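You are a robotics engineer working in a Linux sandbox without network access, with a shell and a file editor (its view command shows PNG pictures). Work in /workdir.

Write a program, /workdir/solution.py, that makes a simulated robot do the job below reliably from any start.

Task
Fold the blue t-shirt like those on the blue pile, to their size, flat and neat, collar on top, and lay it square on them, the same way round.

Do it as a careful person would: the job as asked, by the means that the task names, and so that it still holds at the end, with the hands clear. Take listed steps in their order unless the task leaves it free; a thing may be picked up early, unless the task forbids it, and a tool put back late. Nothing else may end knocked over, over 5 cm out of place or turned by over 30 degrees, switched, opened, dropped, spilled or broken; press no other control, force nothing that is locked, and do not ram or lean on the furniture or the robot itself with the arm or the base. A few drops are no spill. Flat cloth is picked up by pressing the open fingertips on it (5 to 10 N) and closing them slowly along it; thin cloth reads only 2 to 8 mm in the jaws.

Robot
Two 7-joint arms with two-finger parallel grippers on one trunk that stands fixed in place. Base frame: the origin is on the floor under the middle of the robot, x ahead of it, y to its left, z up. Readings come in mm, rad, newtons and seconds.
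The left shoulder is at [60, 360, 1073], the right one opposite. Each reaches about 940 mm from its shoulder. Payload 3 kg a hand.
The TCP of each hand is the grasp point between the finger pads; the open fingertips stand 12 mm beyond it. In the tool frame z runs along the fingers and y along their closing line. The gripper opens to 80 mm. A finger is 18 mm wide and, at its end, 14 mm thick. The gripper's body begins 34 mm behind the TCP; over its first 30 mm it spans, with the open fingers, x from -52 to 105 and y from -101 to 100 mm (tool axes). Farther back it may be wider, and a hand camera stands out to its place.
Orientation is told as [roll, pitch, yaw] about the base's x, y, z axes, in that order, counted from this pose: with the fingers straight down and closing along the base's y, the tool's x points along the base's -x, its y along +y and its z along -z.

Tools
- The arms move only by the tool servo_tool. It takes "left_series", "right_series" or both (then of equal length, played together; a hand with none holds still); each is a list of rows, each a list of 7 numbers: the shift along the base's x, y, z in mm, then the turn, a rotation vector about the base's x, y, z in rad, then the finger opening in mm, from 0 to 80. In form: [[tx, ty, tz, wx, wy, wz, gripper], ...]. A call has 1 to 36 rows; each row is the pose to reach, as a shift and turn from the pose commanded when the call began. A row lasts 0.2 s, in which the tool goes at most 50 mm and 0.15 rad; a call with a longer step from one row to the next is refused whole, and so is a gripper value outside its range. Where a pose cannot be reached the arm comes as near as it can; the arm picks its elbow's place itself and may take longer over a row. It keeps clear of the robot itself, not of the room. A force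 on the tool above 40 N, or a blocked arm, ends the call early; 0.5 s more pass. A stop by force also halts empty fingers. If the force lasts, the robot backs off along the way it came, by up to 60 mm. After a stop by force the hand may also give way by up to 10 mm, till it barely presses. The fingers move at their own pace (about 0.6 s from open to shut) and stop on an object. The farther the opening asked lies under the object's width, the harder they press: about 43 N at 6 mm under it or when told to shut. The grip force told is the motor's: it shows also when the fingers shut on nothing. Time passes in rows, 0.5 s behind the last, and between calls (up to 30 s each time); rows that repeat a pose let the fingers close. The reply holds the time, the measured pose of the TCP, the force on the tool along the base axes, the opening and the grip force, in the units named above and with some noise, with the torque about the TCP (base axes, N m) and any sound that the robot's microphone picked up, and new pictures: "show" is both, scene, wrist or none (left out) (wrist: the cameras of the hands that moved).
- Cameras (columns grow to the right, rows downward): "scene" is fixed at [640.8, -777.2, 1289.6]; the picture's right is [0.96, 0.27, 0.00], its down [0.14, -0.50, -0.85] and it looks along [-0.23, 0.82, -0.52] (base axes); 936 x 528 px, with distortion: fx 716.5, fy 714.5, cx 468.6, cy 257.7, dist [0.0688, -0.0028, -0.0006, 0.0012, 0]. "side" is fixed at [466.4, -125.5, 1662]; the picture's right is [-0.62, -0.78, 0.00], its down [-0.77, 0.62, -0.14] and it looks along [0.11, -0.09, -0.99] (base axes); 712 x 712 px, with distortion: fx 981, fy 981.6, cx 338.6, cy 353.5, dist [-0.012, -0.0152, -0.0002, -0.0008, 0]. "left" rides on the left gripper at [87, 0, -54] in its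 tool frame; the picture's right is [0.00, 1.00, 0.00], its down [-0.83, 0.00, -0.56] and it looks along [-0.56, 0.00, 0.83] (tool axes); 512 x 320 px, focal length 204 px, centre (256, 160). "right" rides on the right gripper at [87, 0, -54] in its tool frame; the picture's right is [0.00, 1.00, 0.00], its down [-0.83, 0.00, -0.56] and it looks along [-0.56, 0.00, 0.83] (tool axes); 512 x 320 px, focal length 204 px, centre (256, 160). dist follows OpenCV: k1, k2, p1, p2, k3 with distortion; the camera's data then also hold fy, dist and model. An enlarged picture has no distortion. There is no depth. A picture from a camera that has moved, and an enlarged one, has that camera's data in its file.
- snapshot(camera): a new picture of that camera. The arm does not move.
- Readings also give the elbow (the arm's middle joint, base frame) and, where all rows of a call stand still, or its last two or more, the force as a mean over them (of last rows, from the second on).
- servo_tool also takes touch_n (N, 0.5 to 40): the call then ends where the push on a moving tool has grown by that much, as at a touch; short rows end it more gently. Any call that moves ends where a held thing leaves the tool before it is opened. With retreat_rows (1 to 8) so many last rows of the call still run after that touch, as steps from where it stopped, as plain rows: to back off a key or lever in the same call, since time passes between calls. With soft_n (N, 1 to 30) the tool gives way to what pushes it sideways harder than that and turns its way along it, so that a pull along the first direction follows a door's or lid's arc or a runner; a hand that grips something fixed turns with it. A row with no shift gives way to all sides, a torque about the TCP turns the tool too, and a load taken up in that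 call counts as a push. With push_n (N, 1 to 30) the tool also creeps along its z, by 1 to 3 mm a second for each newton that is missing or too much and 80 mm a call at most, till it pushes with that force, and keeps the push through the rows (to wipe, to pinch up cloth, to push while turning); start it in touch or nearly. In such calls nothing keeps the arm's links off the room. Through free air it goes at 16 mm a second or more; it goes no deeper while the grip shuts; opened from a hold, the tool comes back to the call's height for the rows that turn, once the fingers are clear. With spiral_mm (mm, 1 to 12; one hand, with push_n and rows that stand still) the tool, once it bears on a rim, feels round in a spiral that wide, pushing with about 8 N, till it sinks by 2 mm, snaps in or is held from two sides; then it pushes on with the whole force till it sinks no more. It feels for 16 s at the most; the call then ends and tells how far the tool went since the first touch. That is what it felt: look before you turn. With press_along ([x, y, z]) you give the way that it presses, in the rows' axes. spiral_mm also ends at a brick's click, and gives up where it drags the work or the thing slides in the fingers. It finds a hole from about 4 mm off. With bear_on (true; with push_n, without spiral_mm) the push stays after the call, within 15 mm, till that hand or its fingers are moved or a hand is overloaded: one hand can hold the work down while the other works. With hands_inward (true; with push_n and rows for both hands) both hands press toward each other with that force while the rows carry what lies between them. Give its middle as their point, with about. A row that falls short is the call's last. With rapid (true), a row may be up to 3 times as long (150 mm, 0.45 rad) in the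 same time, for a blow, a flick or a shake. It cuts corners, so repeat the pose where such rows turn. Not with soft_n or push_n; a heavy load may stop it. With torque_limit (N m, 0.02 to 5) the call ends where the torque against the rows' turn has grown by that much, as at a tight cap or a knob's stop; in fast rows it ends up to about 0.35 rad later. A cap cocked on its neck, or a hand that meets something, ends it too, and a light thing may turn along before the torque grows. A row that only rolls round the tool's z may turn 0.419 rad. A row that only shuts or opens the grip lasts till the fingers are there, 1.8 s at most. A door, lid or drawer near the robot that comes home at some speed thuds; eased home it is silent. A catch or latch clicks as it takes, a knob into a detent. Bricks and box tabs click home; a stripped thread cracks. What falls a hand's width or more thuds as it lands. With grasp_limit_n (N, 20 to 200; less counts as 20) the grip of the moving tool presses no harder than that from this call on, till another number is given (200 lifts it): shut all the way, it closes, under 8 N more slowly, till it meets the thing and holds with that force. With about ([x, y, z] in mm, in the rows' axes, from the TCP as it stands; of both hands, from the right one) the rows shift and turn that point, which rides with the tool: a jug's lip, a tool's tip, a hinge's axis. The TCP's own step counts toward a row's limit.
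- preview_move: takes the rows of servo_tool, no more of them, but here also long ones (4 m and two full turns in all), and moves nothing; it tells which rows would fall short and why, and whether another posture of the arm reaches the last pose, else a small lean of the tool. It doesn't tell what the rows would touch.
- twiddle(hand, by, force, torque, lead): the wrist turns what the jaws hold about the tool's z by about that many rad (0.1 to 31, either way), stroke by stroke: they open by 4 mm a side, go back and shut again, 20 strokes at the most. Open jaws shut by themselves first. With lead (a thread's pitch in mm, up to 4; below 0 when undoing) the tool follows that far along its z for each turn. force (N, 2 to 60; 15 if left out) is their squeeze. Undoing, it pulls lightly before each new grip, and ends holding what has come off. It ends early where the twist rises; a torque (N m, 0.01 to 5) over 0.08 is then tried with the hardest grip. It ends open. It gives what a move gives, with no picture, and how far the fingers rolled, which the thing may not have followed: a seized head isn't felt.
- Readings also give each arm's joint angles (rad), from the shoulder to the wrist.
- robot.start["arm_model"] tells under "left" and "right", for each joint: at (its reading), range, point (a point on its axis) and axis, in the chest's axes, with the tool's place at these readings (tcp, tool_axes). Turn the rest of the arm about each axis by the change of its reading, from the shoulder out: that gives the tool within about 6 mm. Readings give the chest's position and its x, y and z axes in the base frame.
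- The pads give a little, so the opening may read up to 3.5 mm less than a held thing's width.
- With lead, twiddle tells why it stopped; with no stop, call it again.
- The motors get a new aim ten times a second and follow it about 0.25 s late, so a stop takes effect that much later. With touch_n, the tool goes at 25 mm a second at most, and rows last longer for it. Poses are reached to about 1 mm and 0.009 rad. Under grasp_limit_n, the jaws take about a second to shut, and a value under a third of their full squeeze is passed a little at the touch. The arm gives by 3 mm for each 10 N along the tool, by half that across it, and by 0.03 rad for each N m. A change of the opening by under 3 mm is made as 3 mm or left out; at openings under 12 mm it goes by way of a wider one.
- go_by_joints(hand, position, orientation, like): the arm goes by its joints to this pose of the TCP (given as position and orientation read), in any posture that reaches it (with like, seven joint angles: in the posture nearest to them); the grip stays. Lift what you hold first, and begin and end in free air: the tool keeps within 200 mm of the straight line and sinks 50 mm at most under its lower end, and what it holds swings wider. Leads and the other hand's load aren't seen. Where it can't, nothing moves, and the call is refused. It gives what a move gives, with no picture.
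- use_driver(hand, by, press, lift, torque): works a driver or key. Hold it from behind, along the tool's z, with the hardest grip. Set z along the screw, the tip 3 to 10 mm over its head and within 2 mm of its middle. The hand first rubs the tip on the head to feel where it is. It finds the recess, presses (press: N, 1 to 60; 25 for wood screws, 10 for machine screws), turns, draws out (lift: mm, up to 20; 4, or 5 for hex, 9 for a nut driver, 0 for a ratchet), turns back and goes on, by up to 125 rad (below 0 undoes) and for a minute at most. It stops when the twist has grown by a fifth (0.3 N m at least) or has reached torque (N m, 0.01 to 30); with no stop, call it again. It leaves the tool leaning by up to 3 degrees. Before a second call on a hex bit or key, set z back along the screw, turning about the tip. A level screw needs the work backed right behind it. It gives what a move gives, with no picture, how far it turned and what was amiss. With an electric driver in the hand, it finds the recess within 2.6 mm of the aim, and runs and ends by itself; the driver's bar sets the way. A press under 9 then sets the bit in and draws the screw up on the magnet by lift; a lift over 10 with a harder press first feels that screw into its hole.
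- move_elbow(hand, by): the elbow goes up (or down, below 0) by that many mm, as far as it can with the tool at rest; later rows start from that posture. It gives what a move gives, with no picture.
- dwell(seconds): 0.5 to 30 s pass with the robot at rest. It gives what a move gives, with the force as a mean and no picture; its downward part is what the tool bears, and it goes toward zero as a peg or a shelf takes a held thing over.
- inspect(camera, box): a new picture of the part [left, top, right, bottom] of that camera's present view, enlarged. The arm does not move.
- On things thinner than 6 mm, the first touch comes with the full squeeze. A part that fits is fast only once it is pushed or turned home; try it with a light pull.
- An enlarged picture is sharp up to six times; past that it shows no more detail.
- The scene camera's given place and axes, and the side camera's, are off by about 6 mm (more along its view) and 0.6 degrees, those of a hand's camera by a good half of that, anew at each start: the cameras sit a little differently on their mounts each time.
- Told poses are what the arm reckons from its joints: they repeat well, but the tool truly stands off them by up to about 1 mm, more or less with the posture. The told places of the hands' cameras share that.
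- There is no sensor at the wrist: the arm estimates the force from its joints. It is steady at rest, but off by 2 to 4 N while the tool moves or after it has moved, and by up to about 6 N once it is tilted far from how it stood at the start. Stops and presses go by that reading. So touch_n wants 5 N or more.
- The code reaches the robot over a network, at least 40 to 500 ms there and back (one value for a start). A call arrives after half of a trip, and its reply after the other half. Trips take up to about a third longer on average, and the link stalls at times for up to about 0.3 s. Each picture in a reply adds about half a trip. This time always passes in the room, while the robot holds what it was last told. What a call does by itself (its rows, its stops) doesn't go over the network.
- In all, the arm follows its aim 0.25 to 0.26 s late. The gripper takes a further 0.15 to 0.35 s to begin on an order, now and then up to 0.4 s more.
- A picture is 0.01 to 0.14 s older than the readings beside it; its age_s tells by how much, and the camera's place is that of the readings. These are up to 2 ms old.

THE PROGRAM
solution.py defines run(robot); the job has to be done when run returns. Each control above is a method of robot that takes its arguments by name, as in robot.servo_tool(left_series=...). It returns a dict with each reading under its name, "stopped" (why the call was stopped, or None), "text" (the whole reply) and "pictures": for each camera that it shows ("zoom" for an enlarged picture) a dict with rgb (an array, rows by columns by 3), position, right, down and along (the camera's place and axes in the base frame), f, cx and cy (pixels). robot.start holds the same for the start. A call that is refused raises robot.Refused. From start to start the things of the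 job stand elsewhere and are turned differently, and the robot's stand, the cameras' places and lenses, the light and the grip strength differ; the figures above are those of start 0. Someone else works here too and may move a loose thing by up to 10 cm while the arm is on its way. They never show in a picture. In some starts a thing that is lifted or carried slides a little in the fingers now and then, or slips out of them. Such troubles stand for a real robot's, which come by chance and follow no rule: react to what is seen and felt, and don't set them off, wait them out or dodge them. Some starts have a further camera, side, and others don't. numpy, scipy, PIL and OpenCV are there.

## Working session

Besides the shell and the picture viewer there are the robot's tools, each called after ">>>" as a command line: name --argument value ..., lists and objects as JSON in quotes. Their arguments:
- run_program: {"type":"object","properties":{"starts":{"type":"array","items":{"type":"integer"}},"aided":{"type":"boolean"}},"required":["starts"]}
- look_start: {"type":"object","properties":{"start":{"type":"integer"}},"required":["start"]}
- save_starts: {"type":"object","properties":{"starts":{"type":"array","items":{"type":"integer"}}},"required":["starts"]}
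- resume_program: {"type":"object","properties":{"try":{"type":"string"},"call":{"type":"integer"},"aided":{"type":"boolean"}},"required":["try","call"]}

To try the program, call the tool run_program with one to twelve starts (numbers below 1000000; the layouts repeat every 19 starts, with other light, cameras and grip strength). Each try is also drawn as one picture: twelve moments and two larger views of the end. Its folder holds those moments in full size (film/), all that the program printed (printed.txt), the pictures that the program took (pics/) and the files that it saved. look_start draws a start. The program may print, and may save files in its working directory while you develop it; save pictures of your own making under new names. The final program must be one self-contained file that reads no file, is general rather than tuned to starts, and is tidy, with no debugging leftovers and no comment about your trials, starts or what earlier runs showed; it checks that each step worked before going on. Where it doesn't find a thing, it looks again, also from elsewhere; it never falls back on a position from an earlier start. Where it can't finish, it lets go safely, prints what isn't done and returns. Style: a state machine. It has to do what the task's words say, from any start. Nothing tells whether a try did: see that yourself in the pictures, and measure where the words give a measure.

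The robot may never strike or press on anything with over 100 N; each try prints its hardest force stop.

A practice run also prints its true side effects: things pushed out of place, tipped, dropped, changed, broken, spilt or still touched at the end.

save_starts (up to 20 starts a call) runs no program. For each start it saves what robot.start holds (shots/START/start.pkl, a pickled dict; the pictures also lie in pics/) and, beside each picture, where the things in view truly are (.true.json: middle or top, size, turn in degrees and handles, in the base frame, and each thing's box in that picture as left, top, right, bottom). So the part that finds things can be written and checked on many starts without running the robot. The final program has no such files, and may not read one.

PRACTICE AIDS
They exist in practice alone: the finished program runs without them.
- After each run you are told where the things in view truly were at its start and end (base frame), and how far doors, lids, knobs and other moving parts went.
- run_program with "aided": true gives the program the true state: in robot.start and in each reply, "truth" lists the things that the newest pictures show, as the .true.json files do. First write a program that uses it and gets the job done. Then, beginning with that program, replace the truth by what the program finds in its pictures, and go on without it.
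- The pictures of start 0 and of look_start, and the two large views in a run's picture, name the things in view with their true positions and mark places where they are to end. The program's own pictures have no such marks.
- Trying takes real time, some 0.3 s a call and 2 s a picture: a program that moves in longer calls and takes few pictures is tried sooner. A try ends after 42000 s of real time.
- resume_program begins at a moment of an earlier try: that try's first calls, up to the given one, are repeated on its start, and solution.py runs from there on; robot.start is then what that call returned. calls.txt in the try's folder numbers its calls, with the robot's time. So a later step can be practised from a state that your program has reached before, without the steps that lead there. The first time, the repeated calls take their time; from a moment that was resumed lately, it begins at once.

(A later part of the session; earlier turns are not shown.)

```bash
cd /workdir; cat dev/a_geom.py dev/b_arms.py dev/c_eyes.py
```

```text
"""Spread a crumpled t-shirt, fold it and lay it on the pile of folded ones.

Lengths are in mm and angles in rad, in the robot's base frame.
"""
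import cv2
import numpy as np
from scipy import ndimage as ndi
from scipy.spatial import cKDTree
from scipy.spatial.transform import Rotation

HANDS = ("left", "right")
SIDE = {"left": 1.0, "right": -1.0}
OTHER = {"left": "right", "right": "left"}


# ---------------------------------------------------------------- geometry

def unit(v):
    return np.asarray(v, float) / max(np.linalg.norm(v), 1e-9)


def heading(a):
    return np.array([np.cos(a), np.sin(a)])


def angle(v):
    return float(np.arctan2(v[1], v[0]))


def wrap(a, period=2 * np.pi):
    return (a + period / 2) % period - period / 2


def turn(a):
    return np.array([[np.cos(a), -np.sin(a)], [np.sin(a), np.cos(a)]])


def dist(a, b):
    return float(np.linalg.norm(np.asarray(a) - np.asarray(b)))


def at(xy, z):
    return np.array([xy[0], xy[1], z], float)


# ---------------------------------------------------------------- arms
# A pose is [x, y, z, yaw, lean x, lean y, opening]; the fingertips lean from
# straight down along the lean vector.

DOWN = np.diag([-1.0, 1.0, -1.0])
CAMERA = np.array([87.0, 0.0, -54.0])
WRIST_RANGE = (265.0, 712.0)
UPPER_ARM, FOREARM = 327.0, 393.0
HAND_BALLS = np.array([[0, -50, -75, 52], [0, 0, -75, 52], [0, 50, -75, 52], [0, 0, -15, 25],
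                       [87, 0, -54, 35], [0, 0, -150, 55], [0, 0, -215, 58]], float)
UNDERSIDE = np.array([[x, y, -34] for x in (-35, 35) for y in (-100, -50, 0, 50, 100)]
                     + [[-52, 0, -34], [105, 0, -34]], float)
FINGERTIPS = np.array([[x, y, 12] for x in (-9, 9) for y in (-30, 30)], float)
SIDESTEPS = np.array([[30, 0], [-30, 0], [0, 30], [0, -30]]) @ np.eye(2, 7)


def shoulder(hand):
    return np.array([60.0, 360.0 * SIDE[hand], 1073.0])


def azimuth(hand, p):
    return angle(np.asarray(p)[:2] - shoulder(hand)[:2])


def tool_axes(pose):
    tilt = Rotation.from_rotvec([pose[5], -pose[4], 0]).as_matrix()
    spin = np.eye(3)
    spin[:2, :2] = turn(pose[3])
    return tilt @ spin @ DOWN


def wrist(hand, pose):
    z = tool_axes(pose)[:, 2]
    flange = pose[:3] - 207 * z
    back = shoulder(hand) - flange
    return flange + 88 * unit(back - z * (back @ z))


def stretch(hand, pose):
    return dist(wrist(hand, pose), shoulder(hand))


def yaw_range(hand, p):
    middle = azimuth(hand, p) - 0.785 * SIDE[hand]
    return middle - 2.65, middle + 2.65


def within_reach(hand, pose):
    """The pose with its yaw, its lean and at last its place changed as little as the arm needs."""
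    pose = pose.copy()
    pose[3] = np.clip(pose[3], *yaw_range(hand, pose))
    outward = heading(azimuth(hand, pose))
    for _ in range(200):
        reach = stretch(hand, pose)
        if WRIST_RANGE[0] <= reach <= WRIST_RANGE[1]:
            break
        sign = np.sign(reach - WRIST_RANGE[1])
        if sign * pose[4:6] @ outward < 0.75:
            pose[4:6] += 0.01 * sign * outward
        else:
            pose[:2] -= 2 * sign * outward
    return pose


def balls(hand, pose):
    """Spheres (x, y, z, radius) round the hand and the forearm."""
    low = wrist(hand, pose)
    line = unit(low - shoulder(hand))
    reach = stretch(hand, pose)
    along = (reach ** 2 + UPPER_ARM ** 2 - FOREARM ** 2) / (2 * reach)
    up = unit(np.array([0, 0, 1.0]) - line * line[2])
    elbow = shoulder(hand) + along * line + up * np.sqrt(max(UPPER_ARM ** 2 - along ** 2, 0))
    arm = [[*(low + (elbow - low) * t), 62 + 30 * t] for t in np.linspace(0, 1, 6)]
    centres = pose[:3] + HAND_BALLS[:, :3] @ tool_axes(pose).T
    return np.vstack([np.c_[centres, HAND_BALLS[:, 3]], arm])


def gap(a, b):
    apart = np.linalg.norm(a[:, None, :3] - b[None, :, :3], axis=2)
    return float((apart - a[:, None, 3] - b[None, :, 3]).min())


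def arms_gap(poses):
    return gap(*(balls(h, poses[h]) for h in HANDS))


def sunk(pose, points, heights):
    """How far the lowest of these points of the hand lies under the things there."""
    placed = pose[:3] + points @ tool_axes(pose).T
    return max(0.0, np.max(heights(placed) - placed[:, 2]))


def yaw_to_close(hand, direction):
    """The handiest yaw at which the fingers close along a direction."""
    usual = -SIDE[hand] * 1.7
    return usual + wrap(angle(direction) + np.pi / 2 - usual, np.pi)


def yaw_to_face(hand, direction):
    """The yaw at which the fingers close across a direction, with the camera behind them."""
    usual = -SIDE[hand] * np.pi / 2
    return usual + wrap(angle(direction) - usual)


def table_poses(hand, p, wish, slack, heights):
    """(cost, pose) for pinching at p with level fingertips, closing within slack of yaw wish."""
    found = []
    low, high = yaw_range(hand, p)
    for change in np.arange(-15, 16) * np.pi / 8:
        yaw, off = wish + change, abs(wrap(change, np.pi))
        if off > slack + 1e-6 or not low <= yaw <= high:
            continue
        for lean in (0, -0.2, 0.2, -0.4, -0.6, -0.7):
            pose = np.array([*p, yaw, *(lean * heading(yaw)), 40.0])
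            if WRIST_RANGE[0] <= stretch(hand, pose) <= WRIST_RANGE[1]:
                deep = sunk(pose, np.vstack([UNDERSIDE, FINGERTIPS]), heights)
                if deep < 20:
                    strain = max(0.0, stretch(hand, pose) - 698) / 30
                    found.append((off + 0.15 * abs(change) + 1.5 * abs(lean) + deep / 10 + strain, pose))
    return sorted(found, key=lambda item: item[0])


def plan_pinch(targets, slack, heights, fixed=None):
    """(cost, poses) for targets {hand: (point, yaw)}, or None if they cannot be met."""
    options = {h: [(c, pose, balls(h, pose))
                   for c, pose in table_poses(h, *targets[h], slack, heights)] for h in targets}
    for h, pose in (fixed or {}).items():
        options[h] = [(0.0, pose, balls(h, pose))]
    if not all(options.values()):
        return None
    if len(options) == 1:
        return next((found[0][0], {h: found[0][1]}) for h, found in options.items())
    best = None
    for left in options["left"]:
        for right in options["right"]:
            cost = left[0] + right[0]
            if best and cost >= best[0]:
                break
            clear = gap(left[2], right[2])
            cost += max(0.0, 60 - clear) / 30
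            if clear >= 25 and (not best or cost < best[0]):
                poses = {"left": left[1], "right": right[1]}
                best = (cost, {h: poses[h] for h in targets})
    return best


def row_count(begin, end, step, swing=0.135):
    return int(np.ceil(max(dist(begin[:3], end[:3]) / step, dist(begin[3:6], end[3:6]) / swing)))


class Arms:
    """Moves the hands through waypoints and keeps the newest readings."""

    def __init__(self, robot):
        self.robot = robot
        self.now = robot.start
        self.pose = {}
        self.bound = np.inf  # no part of a hand goes farther ahead
        for hand in HANDS:
            self.read_pose(hand, 80.0 if self.width(hand) > 16 else 0.0)

    def width(self, hand):
        return self.now[hand + "_grip_width"]

    def place(self, hand):
        return self.pose[hand][:3].copy()

    def read_pose(self, hand, opening):
        p = np.array(self.now[hand + "_position"], float)
        axes = Rotation.from_euler("xyz", self.now[hand + "_orientation"]).as_matrix() @ DOWN
        lean = unit(axes[:2, 2]) * np.arccos(np.clip(-axes[2, 2], -1, 1))
        spin = Rotation.from_rotvec([lean[1], -lean[0], 0]).as_matrix().T @ axes @ DOWN
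        middle = np.mean(yaw_range(hand, p))
        self.pose[hand] = np.array([*p, middle + wrap(angle(spin[:2, 0]) - middle), *lean, opening])

    def allowed(self, hand, pose):
        pose = within_reach(hand, pose)
        front = pose[0] + np.max(HAND_BALLS[:, :3] @ tool_axes(pose)[0] + HAND_BALLS[:, 3])
        pose[0] -= max(0.0, front - self.bound)
        return pose

    def rows(self, legs):
        """Poses of each moving hand, row by row, through legs [{hand: changes, options}]."""
        hands = [h for h in HANDS if any(h in leg for leg in legs)]
        aim = {h: self.pose[h].copy() for h in hands}
        rows = {h: [self.pose[h]] for h in hands}
        for leg in legs:
            begin = {h: aim[h].copy() for h in hands}
            for h in hands:
                for key, part in (("p", slice(0, 3)), ("z", 2), ("yaw", 3), ("lean", slice(4, 6)),
                                  ("grip", 6)):
                    aim[h][part] = leg.get(h, {}).get(key, aim[h][part])
            count = max(leg.get("rows", 1), *(row_count(begin[h], aim[h], leg.get("step", 45)) for h in hands))
            for k in range(1, count + 1):
                ends = {h: self.allowed(h, begin[h] + (aim[h] - begin[h]) * k / count) for h in hands}
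                parts = max(1, *(row_count(rows[h][-1], ends[h], 49, 0.145) for h in hands))
                for h in hands:
                    rows[h] += list(np.linspace(rows[h][-1], ends[h], parts + 1)[1:])
        return {h: rows[h][1:] for h in hands}

    def move(self, *legs, **options):
        """Run the legs; False if the motion was cut short."""
        rows = self.rows(legs)
        for first in range(0, len(next(iter(rows.values()))), 36):
            series = {}
            for h in rows:
                base, part = self.pose[h], rows[h][first:first + 36]
                back = tool_axes(base).T
                series[h + "_series"] = [
                    [*(r[:3] - base[:3]).tolist(),
                     *Rotation.from_matrix(tool_axes(r) @ back).as_rotvec().tolist(),
                     float(np.clip(r[6], 0, 80))] for r in part]
                self.pose[h] = part[-1]
            try:
                self.now = self.robot.servo_tool(show="none", **series, **options)
                short = bool(self.now["stopped"]) or "out of reach" in self.now["text"]
            except self.robot.Refused:
                short = True
            if short or "push_n" in options:
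                for h in rows:
                    self.read_pose(h, self.pose[h][6])
            if short:
                return False
        return True

    def clearance(self, legs):
        """The least gap between the two arms on the way through the legs."""
        rows = self.rows(legs)
        count = len(next(iter(rows.values())))
        return min(arms_gap({**self.pose, **{h: rows[h][k] for h in rows}}) for k in range(count))

    def travel(self, goals, level):
        """Bring empty hands to their poses above the level, in an order that keeps them apart."""
        clear = {h: self.pose[h].copy() for h in HANDS}
        for hand in goals:
            clear[hand][2] = max(clear[hand][2], level)
        for _ in range(8):
            if arms_gap(clear) < 70:
                clear = max(({**clear, h: clear[h] + step} for h in goals for step in SIDESTEPS), key=arms_gap)
        rise = {h: {"p": clear[h][:3]} for h in goals}
        to = {h: aim_at(goals[h]) for h in goals}
        aside = {h: aim_at(parked(h)) for h in goals}
        orders = [[to], [{h: to[h]} for h in goals], [{h: to[h]} for h in reversed(goals)],
                  [aside, to], [{h: aside[h]} for h in goals] + [to],
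                  [{h: aside[h]} for h in reversed(goals)] + [to]]
        gaps = []
        for order in orders:
            gaps.append(self.clearance([rise, *order]))
            if gaps[-1] >= min(20, arms_gap(self.pose) - 3):
                break
        arrived = self.move(rise, *orders[int(np.argmax(gaps))])
        for hand in goals:
            self.straighten(hand)
        return arrived

    def straighten(self, hand):
        """Untwist a parked arm, or bring back an elbow that has wandered from above the arm."""
        pose, joints = self.pose[hand], self.now[hand + "_joint angles"]
        try:
            if abs(joints[2]) > 1.5 and dist(pose[:3], parked(hand)[:3]) < 20:
                like = [azimuth(hand, pose), 0.0, 0.0, joints[3], 0.0, joints[5], joints[6]]
                self.now = self.robot.go_by_joints(hand=hand, position=self.now[hand + "_position"],
                                                   orientation=self.now[hand + "_orientation"], like=like)
            elif dist(self.now[hand + "_elbow"], balls(hand, pose)[-1, :3]) > 110:
                self.now = self.robot.move_elbow(hand=hand, by=300)
        except self.robot.Refused:
            pass


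def aim_at(pose):
    return {"p": pose[:3], "yaw": pose[3], "lean": pose[4:6], "grip": pose[6]}


def parked(hand):
    return np.array([440.0, 600.0 * SIDE[hand], 1170.0, -SIDE[hand] * np.pi * 0.6, 0.0, 0.0, 80.0])


# ---------------------------------------------------------------- pictures
# Pictures are redrawn as seen from straight above: rows run toward the robot,
# columns to its right.

CELL = 1.5
FAR, LEFT = 1150.0, 600.0
GRID = np.stack(np.meshgrid(FAR - CELL * np.arange(700), LEFT - CELL * np.arange(1000),
                            indexing="ij"), -1)
ZOOMS = ([128, 0, 384, 160], [128, 60, 384, 220])
FINGERS_ROW = 220
MAT_TINT = (1.29, 1.15)  # green over red and over blue, in white light


def cell(xy):
    """Row and column of base-frame points."""
    index = np.rint((np.array([FAR, LEFT]) - np.asarray(xy)[..., :2]) / CELL).astype(int)
    return (np.clip(index[..., 0], 0, GRID.shape[0] - 1),
            np.clip(index[..., 1], 0, GRID.shape[1] - 1))


def filled(outline):
    area = np.zeros(GRID.shape[:2], "u1")
    cv2.fillPoly(area, [np.stack(cell(outline)[::-1], 1)], 1)
    return area > 0


def round_about(xy, radius):
    return np.linalg.norm(GRID - xy, axis=2) < radius


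def grown(mask, by):
    return cv2.distanceTransform((~mask).astype("u1"), cv2.DIST_L2, 5) <= by / CELL


def blobs(mask, least):
    """Connected parts of at least that area, largest first."""
    labels, _ = ndi.label(ndi.binary_opening(mask, iterations=2))
    areas = np.bincount(labels.ravel()) * CELL ** 2
    return [labels == k for k in np.argsort(-areas) if k and areas[k] >= least]


def lobes(mask, neck):
    """The parts of a mask that are joined by less than that width."""
    cores, count = ndi.label(~grown(~mask, neck / 2))
    nearest = ndi.distance_transform_edt(cores == 0, return_distances=False, return_indices=True)
    return [mask & (cores[tuple(nearest)] == k) for k in range(1, count + 1)]


def sample(picture, points):
    """The picture's colours at a grid of points in the room; black where it does not see them."""
    ray = points - np.asarray(picture["position"])
    depth = np.maximum(ray @ np.asarray(picture["along"]), 1e-3)
    u = picture["f"] * (ray @ np.asarray(picture["right"])) / depth + picture["cx"] - 0.5
    v = picture["f"] * (ray @ np.asarray(picture["down"])) / depth + picture["cy"] - 0.5
    height, width = picture["rgb"].shape[:2]
    colours = cv2.remap(picture["rgb"], u.astype("f4"), v.astype("f4"), cv2.INTER_LINEAR)
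    return colours * ((u >= 0) & (u <= width - 1) & (v >= 0) & (v <= height - 1))[..., None]


def level_of(pictures, region, levels):
    """The height at which two pictures agree best over a grid of places."""
    def detail(picture, z):
        grey = sample(picture, np.dstack([region, np.full(region.shape[:2], z)])).mean(2)
        seen = ndi.binary_erosion(grey > 0, iterations=6)
        return np.tanh((ndi.gaussian_filter(grey, 1) - ndi.gaussian_filter(grey, 3)) / 3) * seen

    def agreement(z):
        a, b = (detail(picture, z) for picture in pictures)
        both = (a != 0) & (b != 0)
        return np.sum(a * b) / np.sqrt(np.sum(a[both] ** 2) * np.sum(b[both] ** 2) + 1)

    return float(max(levels, key=agreement))


class View:
    """Pictures of one camera pose, redrawn on the level plane at height z."""

    def __init__(self, pictures, z):
        self.z, self.eye = z, np.asarray(pictures[0]["position"])
        points = np.dstack([GRID, np.full(GRID.shape[:2], z)])
        self.rgb = np.zeros(points.shape, np.uint8)
        for picture in pictures:
            colours = sample(picture, points)
            seen = colours.any(2)
            both = seen & self.rgb.any(2)
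            exposure = self.rgb[both].mean() / colours[both].mean() if both.any() else 1.0
            self.rgb[seen] = np.clip(colours[seen] * exposure, 0, 255)
        self.seen = ndi.binary_erosion(self.rgb.any(2), iterations=3)
        r, g, b = np.moveaxis(cv2.GaussianBlur(self.rgb, (0, 0), 1).astype(float) + 3, -1, 0)
        mat = (g > 1.12 * r) & (g > b)
        if mat.sum() > 5000:
            r = r * np.clip(np.median(g[mat] / r[mat]) / MAT_TINT[0], 0.85, 1.15)
            b = b * np.clip(np.median(g[mat] / b[mat]) / MAT_TINT[1], 0.85, 1.15)
        self.light = (r + g + b) / 3
        self.blue = (b / g > 1.22) & (b / r > 1.45)
        self.green = (g / r > 1.13) & (g / b > 1.05)
        self.yellow = (r / b > 1.7) & (g / b > 1.4)
        self.grey = np.maximum.reduce([r, g, b]) < 1.3 * np.minimum.reduce([r, g, b])

    def shown_at(self, xy, z):
        """Where points at height z appear in this view."""
        return self.eye[:2] + (xy - self.eye[:2]) * (self.eye[2] - self.z) / (self.eye[2] - z)

    def with_print(self, cloth):
        """A blue mask together with the yellow and white print in it."""
        between = ~grown(~grown(cloth, 45), 45)
        white = self.grey & (self.light > 1.9 * np.median(self.light[cloth]))
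        ink = grown(between & (self.yellow | white), 4) & between
        return blobs(ndi.binary_fill_holes(cloth | ink), 0)[0]
```

```bash
cd /workdir; cat dev/d_shirt.py dev/f_fold.py
```

```text
# ---------------------------------------------------------------- the shirt
# Shirt coordinates: along, from the collar's tips to the hem, and across.

HALF_OUTLINE = np.array([[16, 0], [12, 32], [0, 52], [17, 66], [40, 131], [104, 246], [180, 196],
                         [168, 160], [427, 161]], float)
OUTLINE = np.vstack([HALF_OUTLINE, (HALF_OUTLINE * [1, -1])[:0:-1]])
LEAST_SPAN = 142.0  # the hands pinch no closer together than this


def resample(loop, spacing):
    """Evenly spaced points round a closed line, with their outward normals."""
    loop = np.asarray(loop, float)
    ahead = np.roll(loop, -1, 0)
    if np.sum(loop[:, 0] * ahead[:, 1] - loop[:, 1] * ahead[:, 0]) < 0:
        loop = loop[::-1]
    closed = np.vstack([loop, loop[:1]])
    run = np.r_[0, np.cumsum(np.linalg.norm(np.diff(closed, axis=0), axis=1))]
    marks = np.linspace(0, run[-1], max(8, int(run[-1] / spacing)), endpoint=False)
    points = np.stack([np.interp(marks, run, closed[:, k]) for k in (0, 1)], 1)
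    tangent = ndi.gaussian_filter1d(points, 4.0 / spacing, axis=0, order=1, mode="wrap")
    normals = tangent[:, ::-1] * [1, -1]
    return points, normals / np.maximum(np.linalg.norm(normals, axis=1, keepdims=True), 1e-9)


EDGE, EDGE_NORMALS = resample(OUTLINE, 5.0)
NECK, NECK_NORMALS = EDGE[EDGE[:, 0] < 34], EDGE_NORMALS[EDGE[:, 0] < 34]


def find_motif(view, cloth, gear):
    """The frame of the print on the chest, from its yellow gear toward its white one."""
    bright = view.light > 1.9 * np.median(view.light[cloth])
    white = ndi.binary_fill_holes(bright & ~view.blue & ~grown(view.yellow, 3) & round_about(gear, 85))
    thickest = np.argmax(cv2.GaussianBlur(white.astype("f4"), (0, 0), 9))
    small = GRID[white & round_about(GRID.reshape(-1, 2)[thickest], 25)]
    return Frame(gear, angle(small.mean(0) - gear) if len(small) else 0.0)


class Patch:
    """A piece of cloth in a view from above."""

    def __init__(self, view, blue):
        self.mask = mask = view.with_print(blue)
        gears = blobs(view.yellow & mask, 300)
        self.motif = find_motif(view, blue, GRID[gears[0]].mean(0)) if gears else None
        self.points = GRID[mask]
        self.centre = self.points.mean(0)
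        self.area = mask.sum() * CELL ** 2
        rim = max(cv2.findContours(mask.astype("u1"), cv2.RETR_EXTERNAL, cv2.CHAIN_APPROX_NONE)[0],
                  key=len)[:, 0]
        self.edge, self.normals = resample(GRID[rim[:, 1], rim[:, 0]], 3.0)
        self.tree = cKDTree(np.c_[self.edge, 12 * self.normals])

    def inward(self, tip, radius=35):
        return unit(self.points[np.linalg.norm(self.points - tip, axis=1) < radius].mean(0) - tip)

    def nearest(self, point):
        return int(np.argmin(np.linalg.norm(self.edge - point, axis=1)))

    def inside_edge(self, near, depth):
        """The point that deep inside the nearest bit of the edge."""
        rim = self.edge[self.nearest(near)]
        return rim + depth * self.inward(rim)

    def chord(self, first, count):
        """The line through a run of edge points, and how far the run bows from it."""
        run = self.edge[(first + np.sign(count) * np.arange(abs(count) + 1)) % len(self.edge)]
        line = Frame(run[0], angle(run[-1] - run[0]))
        return line, np.abs(line.own(run)[:, 1]).max()

    def is_plain(self, tip):
        """True for a corner between two long straight edges, which a sleeve's tip is not."""
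        return all(self.chord(self.nearest(tip) + 3 * way, 41 * way)[1] < 14 for way in (1, -1))

    def side_tips(self, frame, along):
        """The outermost point of each side near that far along a frame, in its coordinates."""
        own = frame.own(self.edge)
        aside = 0.8 * np.abs(own[:, 0] - along)
        return [own[np.argmax(side * own[:, 1] - aside)] for side in (1, -1)]

    def corners(self, least=0.35):
        """(sharpness, point) of the outline's outward corners, sharpest first."""
        before, after = np.roll(self.edge, 10, 0) - self.edge, np.roll(self.edge, -10, 0) - self.edge
        bend = -np.sum((before + after) * self.normals, 1) / 60
        peaks = (bend == ndi.maximum_filter1d(bend, 13, mode="wrap")) & (bend > least)
        return sorted(zip(bend[peaks], self.edge[peaks]), key=lambda item: -item[0])


class Frame:
    """Coordinates on the table: along a direction from an origin, and across to its left."""

    def __init__(self, origin, direction):
        self.origin, self.direction = np.asarray(origin, float), direction

    def place(self, points):
        return self.origin + np.asarray(points, float) @ turn(self.direction).T

    def own(self, points):
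        return (np.asarray(points, float) - self.origin) @ turn(self.direction)


class Oblong(Frame):
    """The rectangle of a folded patch, from the middle of its end that lies against the direction."""

    def __init__(self, patch, direction):
        for _ in range(3):
            off = wrap(np.arctan2(*patch.normals.T[::-1]) - direction - np.pi / 2, np.pi)
            direction += np.mean(off[np.abs(off) < 0.3]) if (np.abs(off) < 0.3).any() else 0.0
        edge, normals = patch.edge @ turn(direction), patch.normals @ turn(direction)
        left, right = (side * np.percentile(side * edge[side * normals[:, 1] > 0.8, 1], 70) for side in (1, -1))
        super().__init__(turn(direction) @ [edge[:, 0].min(), (left + right) / 2], direction)
        self.patch, self.length, self.width = patch, np.ptp(edge[:, 0]), left - right
        self.fill = patch.area / (self.length * self.width)

    def middle(self):
        return self.place([self.length / 2, 0])

    def outline(self):
        return self.place([[a * self.length, c * self.width / 2]
                           for a, c in ((0, 1), (1, 1), (1, -1), (0, -1))])

    def overhang(self, patch):
        """How far a patch reaches beyond the ends and beyond the sides."""
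        half = np.array([self.length, self.width]) / 2
        return np.abs(self.own(patch.edge) - [half[0], 0]).max(0) - half

    def near_corners(self, inset):
        """The middle and the span of two places abreast in the near corners, that far inside the edge."""
        inner = self.own(GRID[~grown(~self.patch.mask, inset)])
        along = max(inner[np.argmax(side * inner[:, 1] - 0.8 * inner[:, 0]), 0] for side in (1, -1))
        row = inner[np.abs(inner[:, 0] - along) < 2, 1]
        return np.array([along, (row.max() + row.min()) / 2]), max(np.ptp(row), LEAST_SPAN)


def find_neck(patch, frame):
    """(fit from 0 to 1, the point between the collar's tips) for a shirt that lies about in that frame."""
    origins = frame.place(np.mgrid[-30:76:3, -45:46:3].reshape(2, -1).T)
    found = []
    for direction in frame.direction + np.linspace(-0.21, 0.21, 7):
        points = origins[:, None] + NECK @ turn(direction).T
        normals = np.broadcast_to(12 * NECK_NORMALS @ turn(direction).T, points.shape)
        apart = patch.tree.query(np.dstack([points, normals]), distance_upper_bound=14)[0]
        fit = np.clip(1 - apart / 14, 0, 1).mean(1)
        found.append((fit.max(), origins[np.argmax(fit)]))
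    return max(found, key=lambda item: item[0])


def find_hem(patch, expected=None):
    """The hem's corners, left one first as seen from the collar, or None.

    The hem is a straight edge of the body's width, far from the print, with a straight side
    square to one end at least. Less is asked of an edge that lies where the hem is expected.
    """
    corners = [patch.nearest(tip) for _, tip in patch.corners(0.27)]
    best = (1.45, None)
    for first in corners:
        for last in corners:
            count = (last - first) % len(patch.edge)
            length = dist(patch.edge[first], patch.edge[last])
            if not 215 < length < 350 or 3 * count > length + 60:
                continue
            hem = patch.chord(first, count)[0]
            if patch.motif and hem.own(patch.motif.origin)[1] < 165:
                continue
            sides = [(way, *patch.chord(end - 6 * way, -30 * way)) for end, way in ((first, 1), (last, -1))]
            square, other = sorted(((way * wrap(side.direction - hem.direction - np.pi / 2), bow)
                                    for way, side, bow in sides), key=lambda side: abs(side[0]))
            flaw = np.linalg.norm([max((300 - length) / 75, (length - 300) / 45),
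                                   patch.chord(first + 7, count - 14)[1] / 22, hem.own(patch.edge)[:, 1].min() / 45,
                                   square[0] / 0.3, square[1] / 12, (other[0] + 0.15) / 0.6, other[1] / 25,
                                   (hem.own(patch.centre)[0] - length / 2) / 110])
            if expected is not None and dist(hem.place([length / 2, 0]), expected) < 45:
                flaw /= 2
            best = min(best, (flaw, patch.edge[[last, first]]), key=lambda item: item[0])
    return best[1]

    def fold_over(self, tip, crease, slant):
        """Fold the edge at a point of the axis's frame in over a crease, with one hand.

        The edge is also drawn toward the collar by slant, which takes the slack out of the side.
        """
        across = heading(self.axis.direction + np.pi / 2)
        for nearer in range(0, 90, 10):
            place = self.shirt.inside_edge(self.axis.place(tip - [nearer, 0]), 9 + 4 * self.folds)
            source = self.axis.own(place)
            target = self.axis.place([source[0] - slant, 2 * crease - source[1]])
            plans = [[self.plan({h: (p, yaw_to_close(h, across))}, 0.8) for p in (place, target)] for h in HANDS]
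            plans = [pair for pair in plans if all(pair)]
            if plans:
                break
        else:
            return
        poses = min(plans, key=lambda pair: pair[0][0] + pair[1][0])[0][1]
        hand, = poses
        if self.pinch(poses, 32):
            rise = min(0.75 * abs(source[1] - crease), 90)
            self.carry(*self.above_things([
                {hand: {"p": at(place + (target - place) * (1 - np.cos(t)) / 2,
                                self.table + TOUCH + 12 * t / np.pi + rise * np.sin(t))}, "step": 25}
                for t in np.linspace(0, np.pi, 9)[1:]]))
        self.let_go(self.holding, 24)

    def fold_sides(self):
        """Fold in what is wider than the pile: first the sides of the body, then the sleeves."""
        fit, neck = find_neck(self.shirt, self.axis)
        if fit > 0.75 and dist(neck, self.axis.origin) > 15:
            self.axis = Frame(neck, self.axis.direction)
        for along, half, slant in ((380, self.pile.width / 2 + 1, 0), (135, self.pile.width / 2 + P("half", -1), P("slant", 25))):
            tips = [tip for tip in self.shirt.side_tips(self.axis, along) if abs(tip[1]) > self.pile.width / 2 + 35]
            if tips:
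                self.folds += 1
                for tip in tips:
                    self.fold_over(tip, np.sign(tip[1]) * half, slant)
                return self.fold_sides if self.folds < 5 and self.look(above=6) else self.begin_anew
        return self.fold_in_half

    def begin_anew(self):
        """A fold has gone wrong: open the shirt again."""
        self.let_go(self.holding)
        self.lifts += 1
        self.hem_lays = self.spreads = 0
        return self.assess

    def as_wide_as_pile(self, oblong):
        """True if the width is the pile's and nothing sticks out from the sides."""
        return -13 < oblong.width - self.pile.width < 22 and oblong.overhang(oblong.patch)[1] < 14

    def collar_as_on_pile(self, patch, oblong):
        """True if the print lies square in the oblong and puts the collar in the middle of its far end."""
        if not patch.motif:
            return False
        pile, model = self.pile, self.pile.patch.motif
        skew = wrap(patch.motif.direction - oblong.direction - model.direction + pile.direction)
        along, across = oblong.own(patch.motif.place(model.own(pile.place([pile.length, 0]))))
        return abs(skew) < 0.13 and abs(across) < 23 and -10 < along - oblong.length < 30

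    def abreast(self, frame, span, along, z, **options):
        """A leg that has the hands on either side of a frame's axis."""
        return self.pair_leg(frame.place([along, 0]), frame.direction + np.pi / 2, span, z, **options)

    def fold_in_half(self):
        """Draw the strip toward the robot and roll its collar end over onto its hem."""
        strip = Oblong(self.shirt, self.axis.direction)
        if not (self.as_wide_as_pile(strip) and 375 < strip.length < 450 and not self.shirt.motif):
            return self.begin_anew
        middle, span = strip.near_corners(P("inset", 16) + 5 * (self.misses % 3))
        grip = Frame(strip.place(middle), strip.direction)
        if not self.pinch(self.close_pair(grip, span), 32):
            self.let_go(self.holding)
            return self.fold_in_half if self.misses < 3 and self.look(above=6) else self.begin_anew

        def leg(along, height):
            return self.abreast(grip, span + 2, along, self.table + height, step=25)

        end = 2 * (self.pile.length + P("crease", 35) - middle[0])
        back = 0
        while back < 170 and (self.farthest(leg(end - back, 0)) > 835
                              or grip.place([end - back, 0])[0] > self.arms.bound - 125):
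            back += 10
        high = P("high", 110)
        path = [(8, 55), (35, 0.85 * high), (80, high), (end - 90, high), (end - 30, 0.65 * high), (end, 38)]
        if not self.carry(*self.above_things([leg(along - back, height) for along, height in path])):
            return self.recover
        self.let_go(HANDS, 24)
        self.spot = Frame(grip.place([end / 2 - back, 0]), grip.direction)
        return self.take_packet

    def take_packet(self):
        """Measure the pile and the folded packet with one camera, and pinch the corners of the packet's fold."""
        pile = self.measure_pile(self.pile_pictures(self.pile.middle()), self.pile_top)
        if not pile:
            return self.find_pile
        self.pile = pile
        if not self.look("left", 15, self.spot.origin):
            return self.begin_anew
        packet = self.packet = Oblong(self.shirt, self.spot.direction)
        if not (self.as_wide_as_pile(packet) and -8 < packet.length - pile.length < 32
                and self.collar_as_on_pile(self.shirt, packet)):
            return self.begin_anew
        middle, span = packet.near_corners(20)
        self.spot = Frame(packet.place([18 + 5 * (self.misses % 3), middle[1]]), packet.direction)
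        if self.pinch(self.close_pair(self.spot, span), GATHER):
            return self.lay_on_pile
        self.let_go(self.holding, GATHER)
        return self.take_packet if self.misses < 3 else self.begin_anew

    def hanging_sides(self, frame, z):
        """How far the hanging packet's lower corners, at height z, reach to the left and right of a frame."""
        sides = []
        for hand in HANDS:
            own = frame.own(GRID[ndi.binary_opening(View([self.snapshot(hand)], z).blue, iterations=2)])
            sides.append(np.max(SIDE[hand] * own[np.all(np.abs(own) < [70, 140], axis=1), 1], initial=0))
        return sides

    def lay_on_pile(self):
        """Hang the packet, touch its collar down on the pile's, and draw it out toward the fold."""
        pile, packet, grip, span = self.pile, self.packet, self.spot, self.span() + 2
        held = packet.own(grip.origin) + [GATHER / 2, 0]
        length = packet.length - held[0]
        top = self.pile_top + length + 55

        def leg(frame, along, z, lean=0.0, **options):
            leg = self.abreast(frame, span, along, z, **options)
            for hand in HANDS:
                leg[hand]["lean"] += lean * heading(frame.direction)
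            return leg

        if not self.carry(leg(grip, 25, self.table + 80, step=25), leg(grip, 110, self.table + length, step=30),
                          leg(grip, 125, top, step=30)):
            return self.recover
        left, right = self.hanging_sides(Frame(grip.place([125, -held[1]]), grip.direction), top - length + 12)
        skew = np.clip((left - right) / 270, -0.14, 0.14) if min(left, right) > 50 else 0.0
        goal = Frame(pile.place(held + [(pile.length - packet.length) / 2 - 4, 0]), pile.direction - skew)
        far = length + 10
        while far > 100 and self.farthest(leg(goal, far, 0)) > 930:
            far -= 5
        lean = np.clip((self.farthest(leg(goal, far, 0)) - 800) / 118, 0, 1.1)
        *down, unroll = self.above_things([
            leg(Frame(goal.place([0, -40]), goal.direction), far, top, lean, step=35),
            leg(goal, far, top, lean, rows=3), leg(goal, far, top, lean, rows=2),
            *(leg(goal, min(along * length, far), self.pile_top + up * length, part * lean, step=20)
              for along, up, part in LAYING_PATH),
            leg(goal, 0, self.pile_top + 30, step=10), leg(goal, -0.7 * GATHER, self.pile_top + 30)], 24)
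        if not self.carry(*down):
            return self.recover
        self.arms.move({**{h: {**unroll[h], "grip": GATHER} for h in HANDS}, "rows": 4})
        self.let_go(HANDS, GATHER)
        self.laid = True
        return self.check

    def stack(self):
        """The pile with the shirt on it, as seen from above."""
        view = View(self.pile_pictures(self.pile.middle()), self.pile_top + 12)
        cloth = blobs(view.blue & grown(filled(self.pile.outline()), 90), 15000)
        return Patch(view, cloth[0]) if cloth else None

    def check(self):
        """See that nothing sticks out from the pile, and that the print lies where it should."""
        stack = self.stack()
        if stack and self.pile.overhang(stack).max() < 21 and self.collar_as_on_pile(stack, self.pile):
            report("Done: the shirt lies folded on the pile.")
            return None
        if self.lifts > MOST_LIFTS:
            report("Not done: the folded shirt does not lie square on the pile.")
            return None
        return self.clear_pile

    def clear_pile(self):
        """If the shirt lies on the pile, but not as it should, take it off."""
        top = self.feel("left", self.pile.middle(), self.pile_top + 90, self.table - 5)
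        there = top and (self.laid or top > self.pile_top + 3)
        plan = there and self.plan({"left": (self.pile.middle(), 0.0)}, base=top)
        if not plan:
            report("Not done: the shirt was not found.")
            return None
        self.pinch(plan[1], 50)
        self.hem_lays = self.spreads = 0
        self.laid = False
        return self.recover

    def after_misreading(self):
        """Begin anew from a corner, if the pile and the shirt are known and there is time."""
        self.lifts += 5
        if self.room is None or self.lifts > MOST_LIFTS:
            report("Not done: the pictures could not be read.")
            return None
        self.recover()
        self.let_go(self.holding)
        return self.hang_by_corner if self.look() else self.clear_pile


def run(robot):
    job = Job(robot)
    state = job.survey
    while state:
        try:
            state = state()
        except (ValueError, IndexError):  # an outline that cannot be measured
            state = job.after_misreading
    job.let_go(job.holding)
    job.go({})
```

```bash
cd /workdir; sed -n 1,270p dev/e_job.py
```

```text
# ---------------------------------------------------------------- the job

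TOUCH = 13.0  # height of the TCP when the fingertips touch
SHIRT_LENGTH = 427.0
HEM_SPAN = 284.0
NEAREST = 250.0  # cloth hangs no nearer to the robot than this
WORK_DEPTH = 675.0  # of the free room behind the table's edge
CLOSE_LEAN = 0.22
CREEP = 1.5  # per row, where the fingertips may meet the table
GATHER = 50.0  # the opening with which the folded packet is pinched
# Along and up in lengths of the hanging packet, and the part of the hands' lean that is left.
LAYING_PATH = ((1.1, 1.08, 1.0), (0.82, 0.93, 1.0), (0.5, 0.69, 0.6), (0.23, 0.42, 0.2), (0.05, 0.23, 0.0))
MOST_LIFTS = 140


def report(*words):
    print(*words)


def hand_line(left, right):
    """The direction from the right hand's place to the left one's."""
    return np.pi / 2 + wrap(angle(left - right) - np.pi / 2)


def area_points(outline):
    """Points spread over the edge and the inside of an outline."""
    outline = np.asarray(outline, "f4")
    low, high = outline.min(0), outline.max(0)
    grid = np.mgrid[low[0]:high[0]:35, low[1]:high[1]:35].reshape(2, -1).T
    inner = [p for p in grid if cv2.pointPolygonTest(outline, tuple(p), True) > 15]
    return np.vstack([resample(outline, 25)[0], *inner])


def trapezium(near, near_half, far, far_half):
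    return area_points([[near, -near_half], [far, -far_half], [far, far_half], [near, near_half]])


class Job:
    """The state machine: each state does one step, checks it and returns the next state."""

    def __init__(self, robot):
        self.robot, self.arms = robot, Arms(robot)
        self.holding, self.twist = set(), {}
        self.lifts = self.misses = self.ropes = self.spreads = self.hem_lays = self.folds = 0
        self.table = self.pile = self.pile_top = None
        self.shirt = self.grip = self.axis = self.spot = self.packet = None
        self.clutter = self.room = None
        self.pile_moved = self.laid = False

    # ------------------------------------------------------------ looking

    def go(self, goals):
        """Take hands to their poses; one that is idle and empty goes aside."""
        aside = {h: parked(h) for h in HANDS if h not in self.holding}
        level = self.table + 160 if self.table else max(self.arms.pose[h][2] for h in HANDS)
        if self.arms.travel({**aside, **goals}, level):
            return True
        self.arms.travel(aside, level)
        return self.arms.travel({**aside, **goals}, level)

    def snapshot(self, hand):
        picture = self.robot.snapshot(camera=hand)["pictures"][hand]
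        return {**picture, "rgb": picture["rgb"][:FINGERS_ROW]}

    def photograph(self, hand, eye, zooms=ZOOMS):
        """Pictures with the hand's camera looking straight down from eye."""
        pose = np.array([0, 0, 0, -SIDE[hand] * np.pi, 0.55, 0, 80])
        pose[:3] = eye - tool_axes(pose) @ CAMERA
        other = balls(OTHER[hand], self.arms.pose[OTHER[hand]])
        while self.holding and gap(balls(hand, pose), other) < 50 and abs(pose[1] - eye[1]) < 250:
            pose[1] += 25 * SIDE[hand]
        self.go({hand: pose})
        return [self.snapshot(hand)] + [self.robot.inspect(camera=hand, box=box)["pictures"]["zoom"] for box in zooms]

    def look(self, hand="right", above=3.0, over=None):
        """See the work place anew with a free hand's camera, and find the shirt in it."""
        x, y = (max(self.edge + 120, 430), self.middle[1] + 50 * len(self.holding)) if over is None else over
        for eye in ([x, y], [x - 90, y - 100], [x + 100, y + 200]):
            view = View(self.photograph(hand, at(eye, self.table + (540 if self.holding else 580))), self.table + above)
            top = view.shown_at(self.pile.outline(), self.pile_top)
            pile = filled(cv2.convexHull(np.vstack([self.pile.outline(), top]).astype("f4"))[:, 0])
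            in_place = grown(view.blue | view.yellow | ~view.seen, 25)[filled(top)].mean() > 0.96
            self.pile_moved = not (self.holding or in_place)
            cloth = blobs(view.blue & ~grown(pile, 10) & self.worktop, 4000)
            if cloth:
                self.shirt = Patch(view, cloth[0])
                if not self.holding:
                    self.map_clutter(view, self.shirt.mask)
                return self.shirt
        self.shirt = None
        return None

    def map_clutter(self, view, shirt):
        """Note what else stands on the table, and how much room is left round it."""
        things = view.seen & ~view.green & ~view.grey & ~grown(shirt, 8) & (GRID[..., 0] > self.edge + 15)
        self.clutter = self.clutter & ~(view.seen & ~grown(shirt, 8))
        for thing in blobs(things, 150):
            self.clutter |= thing
        taken = self.clutter | filled(self.pile.outline()) | (~self.worktop & (GRID[..., 0] > self.edge))
        self.room = CELL * (ndi.distance_transform_edt(~taken) - ndi.distance_transform_edt(taken))

    def heights(self, points):
        """How high things may stand at these places."""
        own = self.pile.own(points[:, :2]) - [self.pile.length / 2, 0]
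        on_pile = np.all(np.abs(own) < [self.pile.length / 2 + 15, self.pile.width / 2 + 15], axis=1)
        return np.where(on_pile, self.pile_top + 5, self.table + 55 * self.clutter[cell(points)])

    def find_spot(self, footprint, reaches, directions, inside, least=0.0):
        """The frame in which a footprint keeps clearest of other things and within the arms' reach.

        reaches holds (hand, point, farthest); the points inside have to be well on the table,
        and at least that far ahead of the robot.
        """
        origins = GRID[::7, ::7].reshape(-1, 2)
        origins = origins[(np.abs(origins[:, 0] - self.edge - 130) < 150)
                          & (np.abs(origins[:, 1] - self.middle[1]) < 400)]
        best = (np.inf, None)
        for direction in directions:
            places = origins[:, None] + footprint @ turn(direction).T
            cost = np.sum(np.clip(20 - self.room[cell(places)], 0, None) ** 2, 1) / 60
            cost += np.sum(np.clip(self.edge + 20 - places[..., 0], 0, None), 1) / 15
            cost += 40 * abs(direction - np.mean(directions))
            nearest = origins[:, 0] + np.min(np.asarray(inside) @ turn(direction)[0])
            cost += 30 * np.clip(max(self.edge + 35, least) - nearest, 0, None) + 0.7 * (origins[:, 0] - self.edge)
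            for hand, point, farthest in reaches:
                away = np.linalg.norm(origins + turn(direction) @ point - shoulder(hand)[:2], axis=1)
                cost += 2 * np.clip(away - farthest, 0, None) + 0.5 * np.clip(330 - away, 0, None)
                cost += 0.1 * np.clip(away - farthest + 80, 0, None)
            if cost.min() < best[0]:
                best = (cost.min(), Frame(origins[np.argmin(cost)], direction))
        return best[1]

    # ------------------------------------------------------------ handling

    def plan(self, grips, slack=np.pi / 2, base=None):
        """(cost, poses) for pinching at {hand: (place, yaw)}, or None."""
        z = (base or self.table) + TOUCH + 2
        return plan_pinch({h: (at(xy, z), yaw) for h, (xy, yaw) in grips.items()}, slack, self.heights,
                          {h: self.arms.pose[h] for h in self.holding})

    def plan_pair(self, first, second):
        """Poses for a pinch with both hands, if possible the left one at the first place; or None."""
        for left, right in ((first, second), (second, first)):
            line = hand_line(left, right)
            if -0.5 < line < np.pi + 0.2 and min(left[0], right[0]) > self.edge + 12:
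                plan = self.plan({"left": (left, line - np.pi), "right": (right, line)})
                if plan and arms_gap({h: pose + 110 * np.eye(7)[2] for h, pose in plan[1].items()}) > 5:
                    return plan[1]
        return None

    def pinch(self, poses, opening=36.0):
        """Press the open fingertips on the cloth and close them; True if every hand has cloth."""
        arms = self.arms
        self.lifts += 1
        self.misses += 1
        high = {h: np.r_[pose[:2], pose[2] + 110, pose[3:6], opening] for h, pose in poses.items()}
        if not (self.go(high) and arms.move({h: {"z": poses[h][2] + 65} for h in poses})):
            return False
        for hand, pose in poses.items():
            for _ in range(2):
                arms.move({hand: {"z": pose[2] + 7}, "step": 10}, {hand: {"z": pose[2] - 4}, "step": CREEP}, touch_n=5)
                if arms.pose[hand][2] < pose[2] + 30:
                    break
        still = {h: {} for h in poses}
        shut = {h: {"grip": 0} for h in poses}
        touched = {h: arms.pose[h][2] for h in poses}
        if not arms.move({**still, "rows": 4}, {**shut, "rows": 5}, {**still, "rows": 2}, push_n=7):
            arms.move({h: {"z": min(arms.pose[h][2], touched[h] - 2)} for h in poses}, {**still, "rows": 4})
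        self.holding |= set(poses)
        line = hand_line(arms.place("left"), arms.place("right"))
        self.twist.update({h: arms.pose[h][3] - line for h in poses})
        if self.has_cloth(poses):
            self.misses = 0
        return not self.misses

    def has_cloth(self, hands):
        return all(self.arms.width(h) > 0.6 for h in hands)

    def carry(self, *legs, **options):
        """Move with cloth in the fingers; True if it is still there."""
        return self.arms.move(*legs, **options) and self.has_cloth(self.holding)

    def let_go(self, hands, opening=30.0):
        hands = list(hands)
        self.holding -= set(hands)
        if hands:
            self.arms.move({**{h: {"grip": opening} for h in hands}, "rows": 1},
                           {**{h: {} for h in hands}, "rows": 3},
                           {**{h: {"z": self.arms.pose[h][2] + 60} for h in hands}, "step": 25})

    def pair_leg(self, middle, line, span, z, **options):
        """A leg that has the hands span apart on a line; close together, their wrists lean apart."""
        return {**{h: {"p": at(middle + SIDE[h] * span / 2 * heading(line), z), "yaw": line + self.twist[h],
                       "lean": -SIDE[h] * heading(line) * CLOSE_LEAN * (span < 200)} for h in HANDS}, **options}

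    def close_pair(self, frame, span):
        """Poses for pinching close together, on either side of a frame's origin."""
        line = frame.direction + np.pi / 2
        return {h: within_reach(h, np.array([*frame.place([0, SIDE[h] * span / 2]), self.table + TOUCH + 2,
                                             line - np.pi * (h == "left"),
                                             *(-SIDE[h] * CLOSE_LEAN * heading(line)), 40.0])) for h in HANDS}

    def above_things(self, legs, cover=0.0):
        """The legs, raised where the hands would come down on the table, the pile or the clutter.

        The grippers' bodies also keep above a cover of that thickness.
        """
        lowest = np.vstack([FINGERTIPS * [2, 1, 1], UNDERSIDE + [0, 0, cover]])
        for k, leg in enumerate(legs):
            for hand, rows in self.arms.rows(legs[:k + 1]).items():
                for pose in rows[-2:] if hand in leg and "p" in leg[hand] else ():
                    deep = sunk(pose - 8 * np.eye(7)[2], lowest, self.heights)
                    leg[hand]["p"] = at(leg[hand]["p"], max(leg[hand]["p"][2], pose[2] + deep if deep else 0))
        return legs

    @staticmethod
    def farthest(leg):
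        return max(dist(leg[h]["p"][:2], shoulder(h)[:2]) for h in HANDS)

    def span(self):
        return dist(self.arms.place("left")[:2], self.arms.place("right")[:2])

    def hang(self, over, aim, height, span):
        """Lift the cloth with both hands till it hangs over a place, the hands on the line aim."""
        arms = self.arms
        left, right = arms.place("left")[:2], arms.place("right")[:2]
        middle, apart, line = (left + right) / 2, dist(left, right), hand_line(left, right)
        ways, low = [], min(arms.pose[h][2] for h in HANDS)
        for twist in (self.twist, {"left": -np.pi, "right": 0.0}):
            for rise in ([0.6, 0.9, 1, 1, 1], [0.25, 0.35, 0.55, 0.85, 1], [0.2, 0.2, 0.25, 0.4, 1]):
                self.twist = twist
                legs = [{h: {"z": max(arms.pose[h][2], self.table + 100)} for h in HANDS}]
                for t, part in zip(np.linspace(0, 1, 5), rise):
                    legs.append(self.pair_leg(middle + (over - middle) * t, line + (aim - line) * t,
                                              apart + (span - apart) * t, max(self.table + height * part, low)))
                    for h in HANDS:
                        legs[-1][h]["lean"] = arms.pose[h][4:6] * min(1.0, 2 - 2 * part)
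                ways.append((min(arms.clearance(legs), 20), legs, twist))
        clear, legs, self.twist = max(ways, key=lambda way: way[0])
        return clear > -10 and self.carry(*legs)

    def lay(self, spot, aim, depth, span, far):
        """Touch the hanging cloth down that far along a spot, and draw it out to the spot's origin.

        An end that comes to the table's edge is then set back from it.
        """
        def leg(along, height, back=0.0, **options):
            leg = self.pair_leg(spot.place([along, 0]), aim, span, self.table + height, **options)
            for hand in HANDS:
                leg[hand]["p"] += max(0.0, self.edge + 50 - leg[hand]["p"][0]) * back * np.array([1, 0, 1 - back])
            return leg

        while far > 220 and self.farthest(leg(far, 0)) > 905:
            far -= 10
        return self.carry(*self.above_things([
            leg(far, depth + 50), leg(far, depth + 50, rows=3), leg(far - 10, depth, step=30),
            leg(far - 55, min(depth - 35, far - 20), step=30), leg(90, 105, step=35), leg(30, 50, step=35),
            leg(0, 30, step=20), leg(0, 30, 0.5, step=20), leg(0, 25, 1.0, step=20)]))

    def spread_spot(self, span, depth):
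        ends = [[0, span / 2], [0, -span / 2]]
        reaches = [("left", ends[0], 820), ("right", ends[1], 820), ("left", [depth, span / 2], 900),
                   ("right", [depth, -span / 2], 900), ("left", [330, 145], 840), ("right", [330, -145], 840)]
        shape = [[-15, span / 2], [-15, -span / 2], [100, -175], [depth, -175], [depth, 175], [100, 175]]
        return self.find_spot(area_points(shape), reaches, np.linspace(-0.2, 0.3, 6), np.add(ends, [60, 0]), NEAREST + 80)

    # ------------------------------------------------------------ states

    def survey(self):
        """Find the mat, the table's height and its edge."""
```

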